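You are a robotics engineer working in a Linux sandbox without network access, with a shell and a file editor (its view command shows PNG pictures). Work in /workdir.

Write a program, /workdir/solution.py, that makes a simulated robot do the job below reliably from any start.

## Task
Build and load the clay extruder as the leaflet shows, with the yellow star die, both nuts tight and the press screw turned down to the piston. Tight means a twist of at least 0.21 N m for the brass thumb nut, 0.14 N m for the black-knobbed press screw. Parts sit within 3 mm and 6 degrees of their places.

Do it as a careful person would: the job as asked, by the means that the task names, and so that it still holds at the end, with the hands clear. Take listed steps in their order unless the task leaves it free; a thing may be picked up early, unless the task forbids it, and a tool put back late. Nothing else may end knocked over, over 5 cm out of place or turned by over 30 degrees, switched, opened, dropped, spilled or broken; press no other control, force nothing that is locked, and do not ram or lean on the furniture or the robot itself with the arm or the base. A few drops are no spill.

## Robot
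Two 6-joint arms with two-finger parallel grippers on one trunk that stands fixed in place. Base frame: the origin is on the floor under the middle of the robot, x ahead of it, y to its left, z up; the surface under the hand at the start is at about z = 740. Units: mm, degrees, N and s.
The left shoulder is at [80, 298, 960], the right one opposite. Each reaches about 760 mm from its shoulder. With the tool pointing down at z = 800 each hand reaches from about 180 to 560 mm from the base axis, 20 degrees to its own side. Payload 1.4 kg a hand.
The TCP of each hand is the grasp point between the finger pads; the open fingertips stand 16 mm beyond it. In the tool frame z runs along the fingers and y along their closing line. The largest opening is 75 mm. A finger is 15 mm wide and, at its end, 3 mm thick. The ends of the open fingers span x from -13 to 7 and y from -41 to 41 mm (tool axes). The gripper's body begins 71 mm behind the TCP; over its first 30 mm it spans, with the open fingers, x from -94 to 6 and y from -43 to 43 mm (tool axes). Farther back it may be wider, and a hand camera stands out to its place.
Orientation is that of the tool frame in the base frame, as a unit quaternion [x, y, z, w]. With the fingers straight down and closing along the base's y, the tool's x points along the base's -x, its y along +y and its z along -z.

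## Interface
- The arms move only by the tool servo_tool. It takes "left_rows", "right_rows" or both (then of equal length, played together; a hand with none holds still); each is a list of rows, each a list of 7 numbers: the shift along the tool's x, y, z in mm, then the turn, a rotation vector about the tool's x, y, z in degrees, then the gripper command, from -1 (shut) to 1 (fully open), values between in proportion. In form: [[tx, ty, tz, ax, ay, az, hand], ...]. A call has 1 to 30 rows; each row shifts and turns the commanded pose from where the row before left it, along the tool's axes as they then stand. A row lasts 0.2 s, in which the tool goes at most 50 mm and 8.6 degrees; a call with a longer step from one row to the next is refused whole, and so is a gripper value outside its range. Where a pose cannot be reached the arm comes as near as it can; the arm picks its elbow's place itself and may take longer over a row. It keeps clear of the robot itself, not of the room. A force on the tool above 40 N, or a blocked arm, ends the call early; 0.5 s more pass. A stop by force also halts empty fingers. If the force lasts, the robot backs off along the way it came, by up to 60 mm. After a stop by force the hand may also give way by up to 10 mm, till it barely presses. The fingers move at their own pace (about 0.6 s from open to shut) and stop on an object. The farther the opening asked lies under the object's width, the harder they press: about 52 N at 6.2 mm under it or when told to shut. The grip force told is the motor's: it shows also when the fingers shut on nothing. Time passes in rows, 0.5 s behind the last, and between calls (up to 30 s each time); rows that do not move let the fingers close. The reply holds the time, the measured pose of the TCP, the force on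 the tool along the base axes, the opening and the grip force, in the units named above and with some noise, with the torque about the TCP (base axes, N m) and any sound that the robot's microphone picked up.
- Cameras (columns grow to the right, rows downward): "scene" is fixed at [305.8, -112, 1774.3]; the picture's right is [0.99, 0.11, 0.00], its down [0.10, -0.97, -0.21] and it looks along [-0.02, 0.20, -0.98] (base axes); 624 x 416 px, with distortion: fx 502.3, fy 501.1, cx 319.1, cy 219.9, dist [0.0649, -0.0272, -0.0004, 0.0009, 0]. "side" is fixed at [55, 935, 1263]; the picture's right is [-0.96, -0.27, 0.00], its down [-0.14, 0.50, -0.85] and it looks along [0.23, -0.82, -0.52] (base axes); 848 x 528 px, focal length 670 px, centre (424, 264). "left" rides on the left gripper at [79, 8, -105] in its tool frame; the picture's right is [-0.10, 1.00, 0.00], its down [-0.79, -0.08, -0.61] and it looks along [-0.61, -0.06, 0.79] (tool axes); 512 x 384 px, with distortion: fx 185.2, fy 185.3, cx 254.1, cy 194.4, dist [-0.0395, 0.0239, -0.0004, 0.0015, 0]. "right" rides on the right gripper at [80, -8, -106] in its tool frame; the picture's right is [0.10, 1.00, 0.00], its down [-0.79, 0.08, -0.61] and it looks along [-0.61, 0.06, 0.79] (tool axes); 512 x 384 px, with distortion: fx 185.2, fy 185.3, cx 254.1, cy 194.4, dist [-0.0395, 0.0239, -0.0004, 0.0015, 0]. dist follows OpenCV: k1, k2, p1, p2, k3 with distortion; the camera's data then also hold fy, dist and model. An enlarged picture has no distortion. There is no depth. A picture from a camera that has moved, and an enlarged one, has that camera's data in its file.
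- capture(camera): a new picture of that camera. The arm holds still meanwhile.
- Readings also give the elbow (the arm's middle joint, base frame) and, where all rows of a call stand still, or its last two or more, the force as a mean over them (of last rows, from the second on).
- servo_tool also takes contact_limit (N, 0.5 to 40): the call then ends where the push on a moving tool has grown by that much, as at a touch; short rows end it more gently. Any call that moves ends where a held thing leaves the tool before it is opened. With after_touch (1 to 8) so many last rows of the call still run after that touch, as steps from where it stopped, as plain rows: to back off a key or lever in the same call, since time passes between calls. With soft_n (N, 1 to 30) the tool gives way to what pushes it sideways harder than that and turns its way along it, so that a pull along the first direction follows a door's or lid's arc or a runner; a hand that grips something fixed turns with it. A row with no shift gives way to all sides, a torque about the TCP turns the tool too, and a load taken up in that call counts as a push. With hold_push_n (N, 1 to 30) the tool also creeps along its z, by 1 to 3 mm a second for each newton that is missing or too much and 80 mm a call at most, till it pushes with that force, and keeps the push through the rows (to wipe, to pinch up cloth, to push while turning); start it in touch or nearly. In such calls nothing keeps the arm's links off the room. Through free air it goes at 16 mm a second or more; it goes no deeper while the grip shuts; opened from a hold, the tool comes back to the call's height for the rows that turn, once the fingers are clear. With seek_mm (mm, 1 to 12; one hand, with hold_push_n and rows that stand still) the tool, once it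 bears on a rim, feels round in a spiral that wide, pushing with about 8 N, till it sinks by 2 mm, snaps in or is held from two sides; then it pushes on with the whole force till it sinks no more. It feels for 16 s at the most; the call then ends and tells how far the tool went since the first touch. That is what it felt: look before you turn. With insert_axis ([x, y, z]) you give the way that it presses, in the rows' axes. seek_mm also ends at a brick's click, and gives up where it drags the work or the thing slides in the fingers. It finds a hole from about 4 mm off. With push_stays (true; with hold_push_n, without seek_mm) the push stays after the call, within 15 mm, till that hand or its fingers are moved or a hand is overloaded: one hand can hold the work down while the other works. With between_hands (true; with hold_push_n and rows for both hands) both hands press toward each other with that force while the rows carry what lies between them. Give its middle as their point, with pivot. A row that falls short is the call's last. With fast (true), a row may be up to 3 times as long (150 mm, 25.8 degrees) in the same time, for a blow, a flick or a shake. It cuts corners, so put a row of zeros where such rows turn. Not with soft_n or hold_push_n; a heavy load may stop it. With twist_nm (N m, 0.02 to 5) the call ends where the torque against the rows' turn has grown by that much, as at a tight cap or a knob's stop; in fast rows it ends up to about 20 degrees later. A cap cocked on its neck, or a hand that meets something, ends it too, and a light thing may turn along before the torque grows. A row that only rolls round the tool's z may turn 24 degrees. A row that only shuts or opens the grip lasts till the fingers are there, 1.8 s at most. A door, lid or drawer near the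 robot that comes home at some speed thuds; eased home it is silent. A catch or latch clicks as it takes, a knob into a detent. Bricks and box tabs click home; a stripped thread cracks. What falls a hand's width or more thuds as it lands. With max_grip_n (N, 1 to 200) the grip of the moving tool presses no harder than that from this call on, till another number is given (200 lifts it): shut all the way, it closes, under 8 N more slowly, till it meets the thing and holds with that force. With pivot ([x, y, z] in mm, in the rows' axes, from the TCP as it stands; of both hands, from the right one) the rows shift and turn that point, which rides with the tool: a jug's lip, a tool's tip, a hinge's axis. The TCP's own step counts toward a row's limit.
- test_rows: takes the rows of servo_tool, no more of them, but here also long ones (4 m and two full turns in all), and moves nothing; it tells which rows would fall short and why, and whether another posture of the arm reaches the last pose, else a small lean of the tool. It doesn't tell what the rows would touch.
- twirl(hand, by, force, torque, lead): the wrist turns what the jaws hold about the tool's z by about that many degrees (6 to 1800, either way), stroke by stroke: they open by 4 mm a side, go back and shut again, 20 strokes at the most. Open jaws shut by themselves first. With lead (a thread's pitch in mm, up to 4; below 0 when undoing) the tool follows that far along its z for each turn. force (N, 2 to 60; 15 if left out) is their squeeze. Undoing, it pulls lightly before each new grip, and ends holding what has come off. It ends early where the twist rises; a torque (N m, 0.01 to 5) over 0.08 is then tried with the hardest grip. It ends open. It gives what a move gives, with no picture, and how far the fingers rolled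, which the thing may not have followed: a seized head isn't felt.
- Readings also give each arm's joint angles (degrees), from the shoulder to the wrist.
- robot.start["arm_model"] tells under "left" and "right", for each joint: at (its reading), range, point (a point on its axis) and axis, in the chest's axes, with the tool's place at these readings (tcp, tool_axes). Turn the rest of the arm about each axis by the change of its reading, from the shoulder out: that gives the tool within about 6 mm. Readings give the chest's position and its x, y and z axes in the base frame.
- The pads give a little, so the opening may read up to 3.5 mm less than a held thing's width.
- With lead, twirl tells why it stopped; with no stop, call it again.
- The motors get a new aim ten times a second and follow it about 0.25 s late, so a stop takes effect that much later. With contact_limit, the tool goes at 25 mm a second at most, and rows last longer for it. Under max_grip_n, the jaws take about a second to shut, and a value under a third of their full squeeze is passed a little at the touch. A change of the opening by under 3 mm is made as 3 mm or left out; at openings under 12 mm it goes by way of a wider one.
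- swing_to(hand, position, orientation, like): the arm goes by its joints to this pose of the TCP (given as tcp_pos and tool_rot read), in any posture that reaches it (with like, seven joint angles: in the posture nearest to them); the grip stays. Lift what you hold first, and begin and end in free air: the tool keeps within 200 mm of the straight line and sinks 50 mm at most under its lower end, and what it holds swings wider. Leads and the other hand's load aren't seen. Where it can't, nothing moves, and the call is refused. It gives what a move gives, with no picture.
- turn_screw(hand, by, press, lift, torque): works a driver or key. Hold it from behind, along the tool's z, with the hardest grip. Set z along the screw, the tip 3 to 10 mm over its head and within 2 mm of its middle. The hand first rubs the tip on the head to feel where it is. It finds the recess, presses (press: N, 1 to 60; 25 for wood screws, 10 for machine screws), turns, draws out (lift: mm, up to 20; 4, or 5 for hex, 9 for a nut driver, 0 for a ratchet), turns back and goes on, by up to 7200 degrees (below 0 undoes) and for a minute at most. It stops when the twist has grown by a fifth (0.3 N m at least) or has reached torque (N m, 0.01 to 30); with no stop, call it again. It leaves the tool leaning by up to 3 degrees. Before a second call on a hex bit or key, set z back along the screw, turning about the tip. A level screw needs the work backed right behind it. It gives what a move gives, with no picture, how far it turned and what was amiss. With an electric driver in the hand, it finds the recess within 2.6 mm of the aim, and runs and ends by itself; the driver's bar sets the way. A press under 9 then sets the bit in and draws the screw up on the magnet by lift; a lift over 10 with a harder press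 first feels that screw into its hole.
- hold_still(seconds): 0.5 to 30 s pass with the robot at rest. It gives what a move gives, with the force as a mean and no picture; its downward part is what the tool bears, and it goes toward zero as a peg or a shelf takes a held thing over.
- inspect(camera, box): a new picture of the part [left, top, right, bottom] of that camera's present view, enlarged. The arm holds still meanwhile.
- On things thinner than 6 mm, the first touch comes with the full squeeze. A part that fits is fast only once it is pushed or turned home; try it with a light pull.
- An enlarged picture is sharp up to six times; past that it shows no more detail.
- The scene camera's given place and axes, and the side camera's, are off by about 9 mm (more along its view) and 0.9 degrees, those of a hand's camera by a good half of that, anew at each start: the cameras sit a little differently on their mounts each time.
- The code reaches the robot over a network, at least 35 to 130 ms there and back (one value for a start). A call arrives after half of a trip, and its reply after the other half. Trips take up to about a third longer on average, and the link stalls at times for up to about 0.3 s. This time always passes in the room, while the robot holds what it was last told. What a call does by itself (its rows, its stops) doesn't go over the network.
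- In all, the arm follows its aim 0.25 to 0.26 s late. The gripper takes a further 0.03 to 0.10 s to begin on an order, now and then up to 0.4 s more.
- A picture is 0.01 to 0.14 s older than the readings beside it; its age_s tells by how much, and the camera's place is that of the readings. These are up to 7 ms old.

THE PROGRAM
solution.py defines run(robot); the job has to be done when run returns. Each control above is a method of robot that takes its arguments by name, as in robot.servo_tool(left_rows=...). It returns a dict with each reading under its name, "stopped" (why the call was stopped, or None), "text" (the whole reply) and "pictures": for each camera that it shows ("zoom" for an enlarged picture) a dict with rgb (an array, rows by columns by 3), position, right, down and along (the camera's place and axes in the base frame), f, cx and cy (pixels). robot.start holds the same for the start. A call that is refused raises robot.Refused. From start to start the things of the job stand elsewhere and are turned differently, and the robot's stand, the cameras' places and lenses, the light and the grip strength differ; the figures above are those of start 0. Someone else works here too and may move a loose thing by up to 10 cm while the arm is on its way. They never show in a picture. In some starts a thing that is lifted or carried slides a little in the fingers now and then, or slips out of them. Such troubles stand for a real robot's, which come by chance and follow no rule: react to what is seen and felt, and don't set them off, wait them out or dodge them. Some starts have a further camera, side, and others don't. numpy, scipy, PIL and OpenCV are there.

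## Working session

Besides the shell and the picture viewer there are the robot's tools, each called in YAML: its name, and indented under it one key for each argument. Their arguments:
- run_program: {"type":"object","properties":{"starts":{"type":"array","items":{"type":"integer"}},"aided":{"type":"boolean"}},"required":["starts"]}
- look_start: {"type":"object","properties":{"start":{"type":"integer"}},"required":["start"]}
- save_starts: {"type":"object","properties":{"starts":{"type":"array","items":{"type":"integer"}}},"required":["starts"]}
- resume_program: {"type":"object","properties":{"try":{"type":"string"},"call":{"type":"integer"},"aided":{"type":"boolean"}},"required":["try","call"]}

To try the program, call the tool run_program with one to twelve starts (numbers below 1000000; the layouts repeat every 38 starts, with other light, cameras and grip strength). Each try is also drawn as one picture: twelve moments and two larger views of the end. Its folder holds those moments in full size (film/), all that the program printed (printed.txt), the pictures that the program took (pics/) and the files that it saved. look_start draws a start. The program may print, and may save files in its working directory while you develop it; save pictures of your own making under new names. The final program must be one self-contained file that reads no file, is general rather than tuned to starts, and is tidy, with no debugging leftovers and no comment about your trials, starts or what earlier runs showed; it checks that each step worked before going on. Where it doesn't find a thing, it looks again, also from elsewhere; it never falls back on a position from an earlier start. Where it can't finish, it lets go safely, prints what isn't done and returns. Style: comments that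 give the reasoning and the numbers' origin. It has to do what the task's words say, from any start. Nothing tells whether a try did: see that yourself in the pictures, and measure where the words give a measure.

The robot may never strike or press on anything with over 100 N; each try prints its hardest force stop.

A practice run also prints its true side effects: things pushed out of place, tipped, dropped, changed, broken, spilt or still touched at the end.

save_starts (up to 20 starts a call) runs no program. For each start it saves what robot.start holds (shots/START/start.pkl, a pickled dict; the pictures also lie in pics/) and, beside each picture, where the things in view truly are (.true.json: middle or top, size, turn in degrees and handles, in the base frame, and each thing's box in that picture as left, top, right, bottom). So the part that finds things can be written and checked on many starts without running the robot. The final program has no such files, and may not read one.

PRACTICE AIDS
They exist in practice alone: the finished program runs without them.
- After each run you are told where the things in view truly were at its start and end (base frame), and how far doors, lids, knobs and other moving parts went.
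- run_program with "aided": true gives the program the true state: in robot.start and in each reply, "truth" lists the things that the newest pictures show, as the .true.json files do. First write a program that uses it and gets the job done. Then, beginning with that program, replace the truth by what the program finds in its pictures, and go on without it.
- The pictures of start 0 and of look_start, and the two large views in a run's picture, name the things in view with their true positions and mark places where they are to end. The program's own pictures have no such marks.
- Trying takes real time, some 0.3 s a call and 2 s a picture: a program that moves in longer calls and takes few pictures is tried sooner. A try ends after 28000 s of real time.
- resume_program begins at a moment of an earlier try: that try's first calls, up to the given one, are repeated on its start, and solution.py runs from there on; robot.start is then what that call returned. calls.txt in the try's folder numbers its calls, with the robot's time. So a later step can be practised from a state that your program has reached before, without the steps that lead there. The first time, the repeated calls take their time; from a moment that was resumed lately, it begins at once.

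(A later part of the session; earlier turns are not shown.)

run_program:
  starts: [0,5,2]
  aided: true

```text
start 0: the program ran to its end; ended at 234 s after 184 calls; force stops 0; side effects: ex star die is still touched; picture: runs/019_start0/film.png
truly, at the start (base frame, mm): white catch tile middle [243.0, 205.0, 758.0], turned -90.0 degrees; silver die holder middle [262.0, 478.0, 758.0], turned 166.0 degrees; yellow star die middle [477.0, 147.0, 758.0], turned -162.0 degrees; aluminium barrel middle [343.0, 285.0, 782.0], turned -90.0 degrees; terracotta clay slug middle [258.0, 340.0, 772.0], turned -169.0 degrees; black piston middle [421.0, 391.0, 764.0], turned -174.0 degrees; steel spacer tube middle [438.0, 280.0, 789.0], turned -90.0 degrees; steel spacer tube middle [438.0, 350.0, 789.0], turned -90.0 degrees; red yoke middle [354.0, -65.0, 759.0], turned 97.0 degrees; brass thumb nut middle [291.0, -203.0, 759.0], turned 71.0 degrees; brass thumb nut middle [465.0, -135.0, 759.0], turned -75.0 degrees; black-knobbed press screw middle [529.0, -16.0, 755.0], turned -2.0 degrees; green strip die middle [238.0, -35.0, 758.0], turned -90.0 degrees; blue coil die middle [238.0, 125.0, 758.0], turned -90.0 degrees; extruder parts board middle [338.0, 120.0, 761.0], turned -90.0 degrees; red extruder stand middle [383.0, 120.0, 827.0], turned -90.0 degrees
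truly, at the end (base frame, mm): white catch tile middle [384.0, 119.0, 767.0], turned 0.0 degrees; silver die holder middle [382.0, 120.0, 800.0], turned 90.0 degrees; yellow star die middle [381.0, 121.0, 809.0], turned -105.0 degrees; aluminium barrel middle [343.0, 285.0, 782.0], turned -90.0 degrees; terracotta clay slug middle [258.0, 340.0, 772.0], turned -169.0 degrees; black piston middle [421.0, 391.0, 764.0], turned -174.0 degrees; steel spacer tube middle [438.0, 280.0, 789.0], turned -90.0 degrees; steel spacer tube middle [438.0, 350.0, 789.0], turned -90.0 degrees; red yoke middle [354.0, -65.0, 759.0], turned 97.0 degrees; brass thumb nut middle [291.0, -203.0, 759.0], turned 71.0 degrees; brass thumb nut middle [465.0, -135.0, 759.0], turned -75.0 degrees; black-knobbed press screw middle [529.0, -16.0, 755.0], turned -2.0 degrees; red extruder stand middle [383.0, 120.0, 827.0], turned -90.0 degrees; extruder parts board middle [338.0, 120.0, 761.0], turned -90.0 degrees; blue coil die middle [238.0, 125.0, 758.0], turned -90.0 degrees; green strip die middle [238.0, -35.0, 758.0], turned -90.0 degrees

start 5: the program ran to its end; ended at 234 s after 184 calls; force stops 0; side effects: none; picture: runs/019_start5/film.png
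truly, at the start (base frame, mm): white catch tile middle [378.0, 155.0, 758.0], turned 1.0 degrees; silver die holder middle [377.0, 359.0, 758.0], turned 140.0 degrees; yellow star die middle [411.0, -5.0, 758.0], turned 28.0 degrees; aluminium barrel middle [449.0, 237.0, 782.0], turned 89.0 degrees; terracotta clay slug middle [495.0, 389.0, 772.0], turned 52.0 degrees; black piston middle [490.0, 489.0, 752.0], turned -173.0 degrees; steel spacer tube middle [588.0, 230.0, 789.0], turned -90.0 degrees; steel spacer tube middle [588.0, 300.0, 789.0], turned -90.0 degrees; red yoke middle [505.0, -114.0, 759.0], turned 93.0 degrees; brass thumb nut middle [566.0, -242.0, 759.0], turned 137.0 degrees; brass thumb nut middle [621.0, -193.0, 759.0], turned -83.0 degrees; black-knobbed press screw middle [607.0, -64.0, 767.0], turned -85.0 degrees; green strip die middle [388.0, -85.0, 758.0], turned -90.0 degrees; blue coil die middle [388.0, 75.0, 758.0], turned -90.0 degrees; extruder parts board middle [488.0, 70.0, 761.0], turned -90.0 degrees; red extruder stand middle [533.0, 70.0, 827.0], turned -90.0 degrees
truly, at the end (base frame, mm): white catch tile middle [533.0, 70.0, 767.0], turned -1.0 degrees; silver die holder middle [532.0, 71.0, 800.0], turned 90.0 degrees; yellow star die middle [533.0, 71.0, 808.0], turned 60.0 degrees; aluminium barrel middle [487.0, 289.0, 782.0], turned 91.0 degrees; terracotta clay slug middle [495.0, 389.0, 772.0], turned 52.0 degrees; black piston middle [490.0, 489.0, 752.0], turned -173.0 degrees; steel spacer tube middle [588.0, 230.0, 789.0], turned -90.0 degrees; steel spacer tube middle [588.0, 300.0, 789.0], turned -90.0 degrees; red yoke middle [505.0, -114.0, 759.0], turned 93.0 degrees; brass thumb nut middle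 [566.0, -242.0, 759.0], turned 137.0 degrees; brass thumb nut middle [621.0, -193.0, 759.0], turned -83.0 degrees; black-knobbed press screw middle [607.0, -64.0, 767.0], turned -85.0 degrees; blue coil die middle [388.0, 75.0, 758.0], turned -90.0 degrees; extruder parts board middle [488.0, 70.0, 761.0], turned -90.0 degrees; red extruder stand middle [533.0, 70.0, 827.0], turned -90.0 degrees; green strip die middle [388.0, -85.0, 758.0], turned -90.0 degrees

start 2: the program ran to its end; ended at 685 s after 488 calls; force stops 0; side effects: ex nut1 is still touched; picture: runs/019_start2/film.png
truly, at the start (base frame, mm): white catch tile middle [326.0, 220.0, 758.0], turned -178.0 degrees; silver die holder middle [318.0, 410.0, 758.0], turned 109.0 degrees; yellow star die middle [338.0, 45.0, 758.0], turned -90.0 degrees; aluminium barrel middle [443.0, 285.0, 782.0], turned -90.0 degrees; terracotta clay slug middle [572.0, 452.0, 772.0], turned 71.0 degrees; black piston middle [418.0, 406.0, 764.0], turned -176.0 degrees; steel spacer tube middle [538.0, 280.0, 789.0], turned -90.0 degrees; steel spacer tube middle [538.0, 350.0, 789.0], turned -90.0 degrees; red yoke middle [409.0, -56.0, 759.0], turned -77.0 degrees; brass thumb nut middle [309.0, -259.0, 759.0], turned -141.0 degrees; brass thumb nut middle [303.0, -125.0, 759.0], turned 165.0 degrees; black-knobbed press screw middle [493.0, -118.0, 767.0], turned 98.0 degrees; green strip die middle [338.0, -35.0, 758.0], turned -90.0 degrees; blue coil die middle [338.0, 125.0, 758.0], turned -90.0 degrees; extruder parts board middle [438.0, 120.0, 761.0], turned -90.0 degrees; red extruder stand middle [483.0, 120.0, 827.0], turned -90.0 degrees
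truly, at the end (base frame, mm): white catch tile middle [493.0, 124.0, 767.0], turned 174.0 degrees; silver die holder middle [492.0, 124.0, 800.0], turned -96.0 degrees; yellow star die middle [491.0, 126.0, 808.0], turned -51.0 degrees; aluminium barrel middle [491.0, 126.0, 836.0], turned -171.0 degrees; terracotta clay slug middle [491.0, 126.0, 835.0], turned 39.0 degrees; black piston middle [491.0, 126.0, 867.0], turned 130.0 degrees; steel spacer tube middle [499.0, 180.0, 843.0], turned -111.0 degrees; steel spacer tube middle [487.0, 66.0, 843.0], turned -126.0 degrees; red yoke middle [493.0, 124.0, 888.0], turned -96.0 degrees; brass thumb nut middle [498.0, 180.0, 901.0], turned 76.0 degrees; brass thumb nut middle [303.0, -125.0, 759.0], turned 165.0 degrees; black-knobbed press screw middle [488.0, -119.0, 767.0], turned 144.0 degrees; red extruder stand middle [493.0, 124.0, 827.0], turned -96.0 degrees; extruder parts board middle [438.0, 120.0, 761.0], turned -90.0 degrees; blue coil die middle [338.0, 125.0, 758.0], turned -90.0 degrees; extruder leaflet middle [747.0, 76.0, 873.0], turned -85.0 degrees
```

```bash
cd /workdir; wc -l src/*.py dev/*.py t_*.py 2>/dev/null; ls runs | tail -8
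```

```text
    17 src/00_head.py
    84 src/10_poses.py
   229 src/20_shapes.py
   183 src/30_vision.py
   292 src/40_arm.py
    66 src/45_hand.py
    65 src/50_parts.py
    94 src/60_plan.py
    37 src/70_scene.py
   352 src/80_job.py
    39 dev/base0.py
    26 dev/cal1.py
    10 dev/cal2.py
    25 dev/cal3.py
    41 dev/cal4.py
    35 dev/cal5.py
    11 dev/cal6.py
    21 dev/dims.py
     4 dev/ed.py
  1419 dev/ext.py
    12 dev/grip1.py
    32 dev/kin.py
    11 dev/mont.py
     4 dev/off.py
    58 dev/parts0.py
    23 dev/parts1.py
    14 dev/parts2.py
     7 dev/plot.py
    43 dev/refine.py
    41 dev/t_aided.py
    67 dev/t_common.py
    27 dev/t_exp1.py
    12 dev/t_exp2.py
    18 dev/t_exp3.py
    39 dev/t_exp4.py
   138 dev/vis.py
  3596 total
017_start4
017_start5
018_start0
018_start2
018_start5
019_start0
019_start2
019_start5
```

```bash
cd /workdir; cat src/80_job.py
```

```text
# -------------------------------------------------------------------- the job

class Job:
    def __init__(self, robot):
        self.robot = robot
        self.arms = [Arm(robot, name) for name in SHOULDERS]
        self.fixtures = [Thing(PLATFORM), Thing(Shape(Box(400, 900, 700, 905, x=600)))]
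        self.loose, self.built = [], []

    def things(self, but=None):
        return [t for t in (*self.fixtures, *self.loose, *self.built) if t is not but]

    def travel(self, arm, goal, margin=20):
        path = free_path(arm, goal, [GROUND, *self.things()], arm.held, margin)
        if len(path) == 1:
            arm.go(goal, pace=28 if arm.held else 42)
        else:
            arm.follow(path, pace=28 if arm.held else 42)

    def park(self, arm):
        """Swings the arm out to its side, clear of the other arm and of the scene camera's view."""
        goal = np.array([85 if arm.name == "left" else -85, -5, 12, -14, 0, 0])
        if abs(goal - arm.q).max() > 5:
            self.travel(arm, goal)

    def only(self, arm):
        for other in self.arms:
            if other is not arm:
                self.park(other)

    def find_bench(self):
        for arm in sorted(self.arms, key=lambda arm: -abs(arm.tool[1, 3])):
            self.park(arm)
        self.scene_camera, self.base = find_bench(self.robot)
        self.fixtures = [Thing(Shape(BLOCK)), Thing(PLATFORM, self.base)]
        self.stand = Thing(STAND)
        self.built = [self.stand]
        for arm in self.arms:
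            arm.model.given_shoulder = self.base @ SHOULDERS[arm.name]
            arm.model.update()

    def calibrate(self, arm):
        """Looks at the stand from postures that tell most about the arm's errors."""
        self.only(arm)
        random = np.random.default_rng(1)
        toward = -inv(arm.model.shoulder)[:2, 3]
        bearing = np.degrees(np.arctan2(*-toward[::-1]))
        stand = Shape(Box(48, 85, 0, ROD_TOP)).corners
        postures = []
        for q in random.uniform((bearing - 35, -10, -35, -50, -30, -80), (bearing + 35, 70, 55, 15, 30, 80), (2500, 6)):
            q[3] -= q[1] + q[2]
            seen = apply(inv(arm.model.frames(q, 0)[6] @ arm.model.mount), stand)
            # The hand camera sees 54 degrees to the sides and 46 up; the fingers fill its lower part.
            if (room(q) > 10 and (abs(seen[:, 0]) < seen[:, 2]).all() and norm(seen.mean(0)) < 520
                    and (abs(seen[:, 1] + .25 * seen[:, 2]) < .6 * seen[:, 2]).all()):
                postures.append((q, gap(arm, q, [GROUND, *self.things()], enough=80), arm.model.camera(q, 0)[1]))
        for attempt in range(14):
            known = len(arm.model.records)
            if known >= 8:
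                return
            margin = 35 if known else 75    # before the first picture the hand may be 40 mm off

            def worth(posture):
                q, room_left, slopes = posture
                gain = np.linalg.slogdet(arm.model.REST + slopes @ arm.model.cov @ slopes.T)[1]
                return gain - abs(q - arm.q).max() / 50 - 100 * (room_left < margin)

            q = postures.pop(int(np.argmax([worth(p) for p in postures])))[0]
            self.travel(arm, q, margin=30 if known else 60)
            sight = arm.look(self.loose, None, Shape(Box(75, 110, 0, ROD_TOP + 20)).corners)
            found = sight.find_camera(wide=known < 4)
            if found.score > .4 and found.count > 30:
                gained = np.linalg.inv(found.cov) - np.linalg.inv(sight.doubt)
                arm.model.learn(arm.q, arm.trail, found.pose, gained)
        raise Setback(f"the {arm.name} camera does not find the stand")

    def route(self, part, step):
        """The first leg of the cheapest way to the seat: straight there, or to a free spot first."""
        kind, things = part.kind, self.things(part)
        starts = [Site(arm, kind, part.place, HOVER, things) for arm in self.arms]
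        seat = self.stand.place @ step.spot @ shift(z=step.release)
        rise = max(ROD_TOP + 14 - step.release, 25)
        ends = [Site(arm, kind, seat, rise, things, free=True) for arm in self.arms]
        best, least = None, 40
        for start, end in zip(starts, ends):
            if leg := best_leg(start, end, least):
                best, least = (leg, None), leg.cost
        for place in self.free_spots(kind, things) if least > 12 else ():
            stops = [Site(arm, kind, place, HOVER, things) for arm in self.arms]
            for start, stop in zip(starts, stops):
                for again, end in zip(stops, ends):
                    first = best_leg(start, stop, least - 9)
                    if first and (second := best_leg(again, end, least - 8 - first.cost)):
                        best, least = (first, place), first.cost + second.cost + 8
        if best is None:
            raise Setback(f"no grip takes the {kind.name} to its place")
        return best

    def free_spots(self, kind, things):
        """Places on the board, well clear of all else, where a part could be laid down."""
        for x in (-160, -120, -80, 0, 60):
            for y in range(-260, 261, 40):
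                for rest in kind.rests[:1]:
                    for yaw in (0,) if kind.round and lean(rest) < 1 else range(0, 360 // min(len(kind.turns), 2), 45):
                        place = shift(x, y) @ Rz(yaw) @ rest
                        skin = apply(place, kind.shape.skin)
                        if (BOARD.distance(skin * (1, 1, 0) - (0, 0, 6)).max() < -5
                                and clearance(np.c_[skin, 0 * skin[:, 0]], things) > 18):
                            yield place

    def slide(self, arm, T, stride=25):
        """Takes the tool straight to T, in strides that each correct the one before."""
        start = arm.tool
        n = int(np.ceil(norm((T - start)[:3, 3]) / stride))
        for k in range(1, n + 1):
            arm.go(arm.joints(shift(z=(start[2, 3] - T[2, 3]) * (1 - k / n)) @ T), pace=12)

    def look_at(self, arm, thing, margin=12):
        return arm.look(self.things(), thing.surround(margin))

    def measure(self, arm, part):
        """Measures a loose part with the hand's camera."""
        sight = self.look_at(arm, part, 20)
        doubt = carried(spread(6, 6, 1, .5, .5, 6), inv(pose(part.place[:3, :3])))
        found = sight.find(part.shape, part.place, doubt, part, wide=True)
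        if found.score < .25:
            raise Setback(f"the {part.kind.name} is not where it was")
        part.place = part.kind.squared(found.pose)

    def pick(self, part, leg):
        arm, kind = leg.arm, part.kind
        self.only(arm)
        arm.opening = min(75, kind.width + 24)
        self.travel(arm, arm.joints(shift(z=HOVER) @ leg.start))
        self.measure(arm, part)
        grips = part.place @ kind.turns @ kind.grips[leg.grip]
        tool = grips[norm((grips - leg.start)[:, :3, :3].reshape(-1, 9)).argmin()]
        q, things = arm.joints(tool), self.things(part)
        arm.opening = max((min(75, kind.width + extra) for extra in (18, 14, 10, 7)),
                          key=lambda w: min(gap(arm, q, things, w), (w - kind.width) / 2))
        self.slide(arm, shift(z=HOVER - 15) @ tool)
        arm.settle(shift(z=HOVER - 15) @ tool, (2.5, 2, 5))
        self.slide(arm, shift(z=1) @ tool, 15)
        arm.settle(tool, (2.5, 2, 1.3))
        before = arm.tool
        arm.grip(0, max_grip_n=kind.squeeze)
        if abs(arm.width - kind.width + 1) > 4:
            arm.grip(75)
            raise Setback(f"the fingers missed the {kind.name}")
        self.loose.remove(part)
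        arm.held = part
        part.place = inv(before) @ part.place
        part.place[1, 3] -= apply(part.place, apply(kind.grips[leg.grip], (0, 0, 10)) * (0, 0, 1))[1]
        arm.gripped = part.place
        self.slide(arm, shift(z=HOVER) @ tool, HOVER)

    def check_hand(self, arm):
        """Measures how the part sits in the fingers, since it may have slid or dropped."""
        part, tool = arm.held, arm.tool
        if abs(arm.width - part.kind.width + 1) > 4:
            arm.held = None
            raise Setback(f"the {part.kind.name} slipped out of the fingers")
        seen = Thing(part.shape, tool @ part.place)
        sight = arm.look([*self.things(), seen], seen.surround(8))
        sight.doubt = spread(.1, .03)
        # A round part may roll a little between the pads as they close, but it keeps its height.
        doubt = carried(spread(.4, 1, .4, .7, 1.5, .8), inv(arm.gripped) @ shift(z=10))
        along = np.cross(inv(arm.gripped)[:3, 1], (0, 0, 1))
        doubt[:3, :3] += np.outer(along, along) * (1.5 if part.kind.round else .5) ** 2
        found = sight.find(part.shape, tool @ arm.gripped, doubt, seen, wide=True)
        part.place = inv(tool) @ found.pose

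    def find_seat(self, arm, step):
        """Where the held part has to go, measured from where the hand is now."""
        held = Thing(arm.held.shape, arm.tool @ arm.held.place)
        near = Thing(Shape(Box(35, 75, step.entry - 10, step.entry)), self.stand.place)
        sight = arm.look([*self.things(), held], None, near.surround(0))
        found = sight.find(STAND, self.stand.place, spread(1, 1, .2, .05, .05, .5), self.stand)
        if found.score < .4:
            raise Setback("the stand is not where it was")
        for part in self.built[1:]:
            part.place = found.pose @ inv(self.stand.place) @ part.place
        self.stand.place = found.pose
        seat = found.pose @ step.spot
        sight.doubt = carried(found.cov, inv(sight.camera) @ found.pose)
        for part in self.built[1:]:
            if part.kind is step.into:
                part.place = sight.find(part.shape, part.place, spread(.7, .7, .15, .1, .1, .4), part).pose
                seat[:3, 3] += seat[:3, :2] @ (inv(seat) @ part.place)[:2, 3]
        return seat

    def aim(self, arm, planned, place):
        """The tool pose near the planned one that brings the held part to the place."""
        part = arm.held
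        would = inv(place) @ planned @ part.place
        alike = 360 / len(part.kind.turns)
        yaw = heading(would) if part.kind.round else round(heading(would) / alike) * alike
        return place @ Rz(yaw) @ inv(part.place)

    def set_down(self, leg, place):
        arm, part = leg.arm, leg.arm.held
        self.travel(arm, arm.joints(shift(z=HOVER) @ leg.end))
        self.check_hand(arm)
        tool = self.aim(arm, leg.end, place)
        self.slide(arm, shift(z=4) @ tool)
        arm.follow([arm.joints(shift(z=-2) @ tool)], pace=4)
        self.let_go(arm)
        part.place = place
        self.loose.append(part)
        self.slide(arm, shift(z=HOVER) @ tool)

    def let_go(self, arm):
        """Opens only as far as there is room: between the rods, fingers would wedge and lift the stand."""
        part, arm.held = arm.held, None
        part.place = arm.tool @ part.place
        arm.relax()
        widths = [min(75, part.kind.width + extra) for extra in (12, 9, 6, 4.5, 3)]
        arm.grip(next((w for w in widths if gap(arm, arm.q, self.things(), w) > 2), widths[-1]))

    def feel_in(self, arm, planned, mouth, depth, reach=2.5):
        """Slides the held part to and fro over the mouth, pressing lightly, till it sinks in.

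        The sweeps run along the arm's reach, each a little further to one side.
        """
        part, axes = arm.held, arm.axes_at(mouth)

        def foot():
            return (inv(axes) @ arm.tool @ part.place)[:3, 3]

        def press(spot, drag, rows):
            tool = self.aim(arm, planned, pose(mouth[:3, :3], apply(axes, spot)))
            arm.bear(tool, axes[:3, :3] @ (drag, 0, -2.5), part.place[:3, 3], rows)
            say('  press', np.array(spot), drag, 'foot', foot(), 'turn', untwist(tool @ inv(arm.tool))[3:], np.array(arm.reply['ft_force']))
            return foot()[2] < -.62 * depth

        if foot()[2] < -.62 * depth or press((0, 0, -1), 0, 5):
            return
        drag, way = .6, -np.sign(foot()[0])
        for sweep, side in enumerate(np.array((0, 1, 1, -1, -1, 2, 2, -2, -2, 0)) * reach / 3):
            end = reach * min(1 + sweep / 4, 1.6)
            for push in range(3):
                if press((way * end, side, -1), way * drag, 5 if push == 0 else 3):
                    return
                if way * foot()[0] > .6 * end:
                    break
                drag = min(drag + .5, 3)
            drag, way = .7 * drag + .2, -way
        raise Setback(f"the {part.kind.name} does not go in")

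    def insert(self, leg, step):
        arm, part = leg.arm, leg.arm.held
        top = max(ROD_TOP + 14, step.release + 25)
        seat = self.stand.place @ step.spot

        def at(z):
            return self.aim(arm, leg.end, seat @ shift(z=z))

        def height():
            return (inv(seat) @ arm.tool @ part.place)[2, 3]

        def lower(z, force=0):
            for _ in range(12):
                before = height()
                to = max(z, before - 16)
                arm.bear(at(to), (0, 0, -force * (to == z)), part.place[:3, 3], int(abs(before - to) / 4) + 2)
                say('  lower', to, (inv(seat) @ arm.tool @ part.place)[:3, 3], np.array(arm.reply['ft_force']))
                if height() > to + (6 if to > z else 2):
                    self.feel_in(arm, leg.end, seat @ shift(z=height()), 2, 1.5)
                elif to == z:
                    return
            raise Setback(f"the {part.kind.name} jams")

        extra = next((dz for dz in (14, 7) if strain(arm.rough_joints(at(top + dz))) < 8), 0)
        self.travel(arm, arm.joints(at(top + extra)))
        self.check_hand(arm)
        seat = self.find_seat(arm, step)
        if top > step.entry + 20:
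            arm.settle(at(top), (2.5, 1.5, 5), part.place)
            self.slide(arm, at(step.entry + 12))
            self.check_hand(arm)
            seat = self.find_seat(arm, step)
        arm.settle(at(step.entry + 6), (2.5, .7, 4), part.place)
        self.feel_in(arm, leg.end, seat @ shift(z=step.entry), min(step.entry - step.release, 4))
        if step.entry > ROD_NECK > step.release:
            self.feel_in(arm, leg.end, seat @ shift(z=ROD_NECK), 4, 1.5)
        lower(step.release, 1.5 * (step.seat == step.release))
        if part.kind in (NUT, SCREW):
            return self.thread(arm, step, seat)
        tool = arm.tool
        self.let_go(arm)
        self.built.append(part)
        part.place = shift(z=step.seat - (inv(seat) @ part.place)[2, 3]) @ part.place
        self.slide(arm, shift(z=25) @ tool)
        found = self.look_at(arm, part).find(part.shape, part.place, spread(1, 1, 1.5, 1, 1, 1), part, wide=True)
        say('placed', part.kind.name, arm.width, found.score, untwist(inv(self.stand.place) @ found.pose))
        self.slide(arm, shift(z=max(25, top - step.release - 10)) @ tool, 35)

    def arc(self, arm, grip, place, width):
        """The longest run of headings, clockwise in steps of 7.5, through which the grip can turn."""
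        headings = np.arange(360, -360, -7.5)
        q = arm.rough_joints(np.array([place @ Rz(a) @ grip for a in headings[:48]]))
        things = self.things()
        free = [strain(p) < 6 and gap(arm, p, things, width, enough=4) > 2.5 for p in q] * 2
        best = run = []
        for a, ok in zip(headings, free):
            run = run + [a] if ok else []
            best = max(best, run, key=len)
        return best

    def thread(self, arm, step, seat):
        part, kind = arm.held, step.kind
        z = (inv(seat) @ arm.tool @ part.place)[2, 3]
        grip = inv(part.place)
        here = heading(inv(seat) @ arm.tool @ part.place)
        arc = self.arc(arm, grip, seat @ shift(z=z - 4), kind.width + 12)
        arc = np.array(arc) + 360 * round((here - np.mean(arc)) / 360)
        say('ARC', here, arc[0], arc[-1], z)

        def swing(headings, z):
            arm.follow([arm.joints(seat @ shift(z=z) @ Rz(a) @ grip) for a in headings], pace=14)

        def tell(tag):
            T = inv(seat) @ arm.tool @ inv(grip)
            J = jacobian_at(arm.model.frames(arm.q, 0), pose(at=seat[:3, 3] + (0, 0, z + 10)))
            J[:3] = np.degrees(J[:3]) / 1000
            w = np.linalg.solve(J.T, np.radians(-arm.trail + arm.lag.mean(0) * -1) * arm.STIFFNESS)
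            say('   ', tag, T[:3, 3], round(heading(T), 1), 'w', arm.width, arm.reply['grasp_force'], 'F', np.array(arm.reply['ft_force']), 'T', np.array(arm.reply['ft_torque']), 'est', w)
            return T[2, 3], arm.reply['ft_torque'][2]

        arm.grip(0, max_grip_n=10)
        swing([a for a in arc[::-1] if a > here] or [arc[0]], z - 1); tell('back')
        total = tight = 0
        for stroke in range(40):
            z0 = tell('start')[0]
            for piece in np.array_split(arc[1:], 2):
                swing(piece, z - 1.5); z1, torque = tell('turn')
            total += arc[0] - arc[-1]
            arm.held = None
            arm.relax(); arm.grip(kind.width + 12)
            swing(arc[::-1][1:], z)
            part.place = seat @ shift(z=z)
            sight = self.look_at(arm, part)
            found = sight.find(part.shape, part.place, spread(.7, .7, 1.5, 1, 1, .1), wide=True)
            z = (inv(seat) @ found.pose)[2, 3]
            say('STROKE', stroke, total, 'dz', z1 - z0, 'seen', found.score, untwist(inv(seat) @ found.pose))
            tight += abs(torque) > .2
            if tight >= 2 or total > 3200: break
            arm.grip(0, max_grip_n=10)
        self.built.append(part)
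        checkpoint(self, 'threaded')
        self.slide(arm, shift(z=40) @ arm.tool)
```

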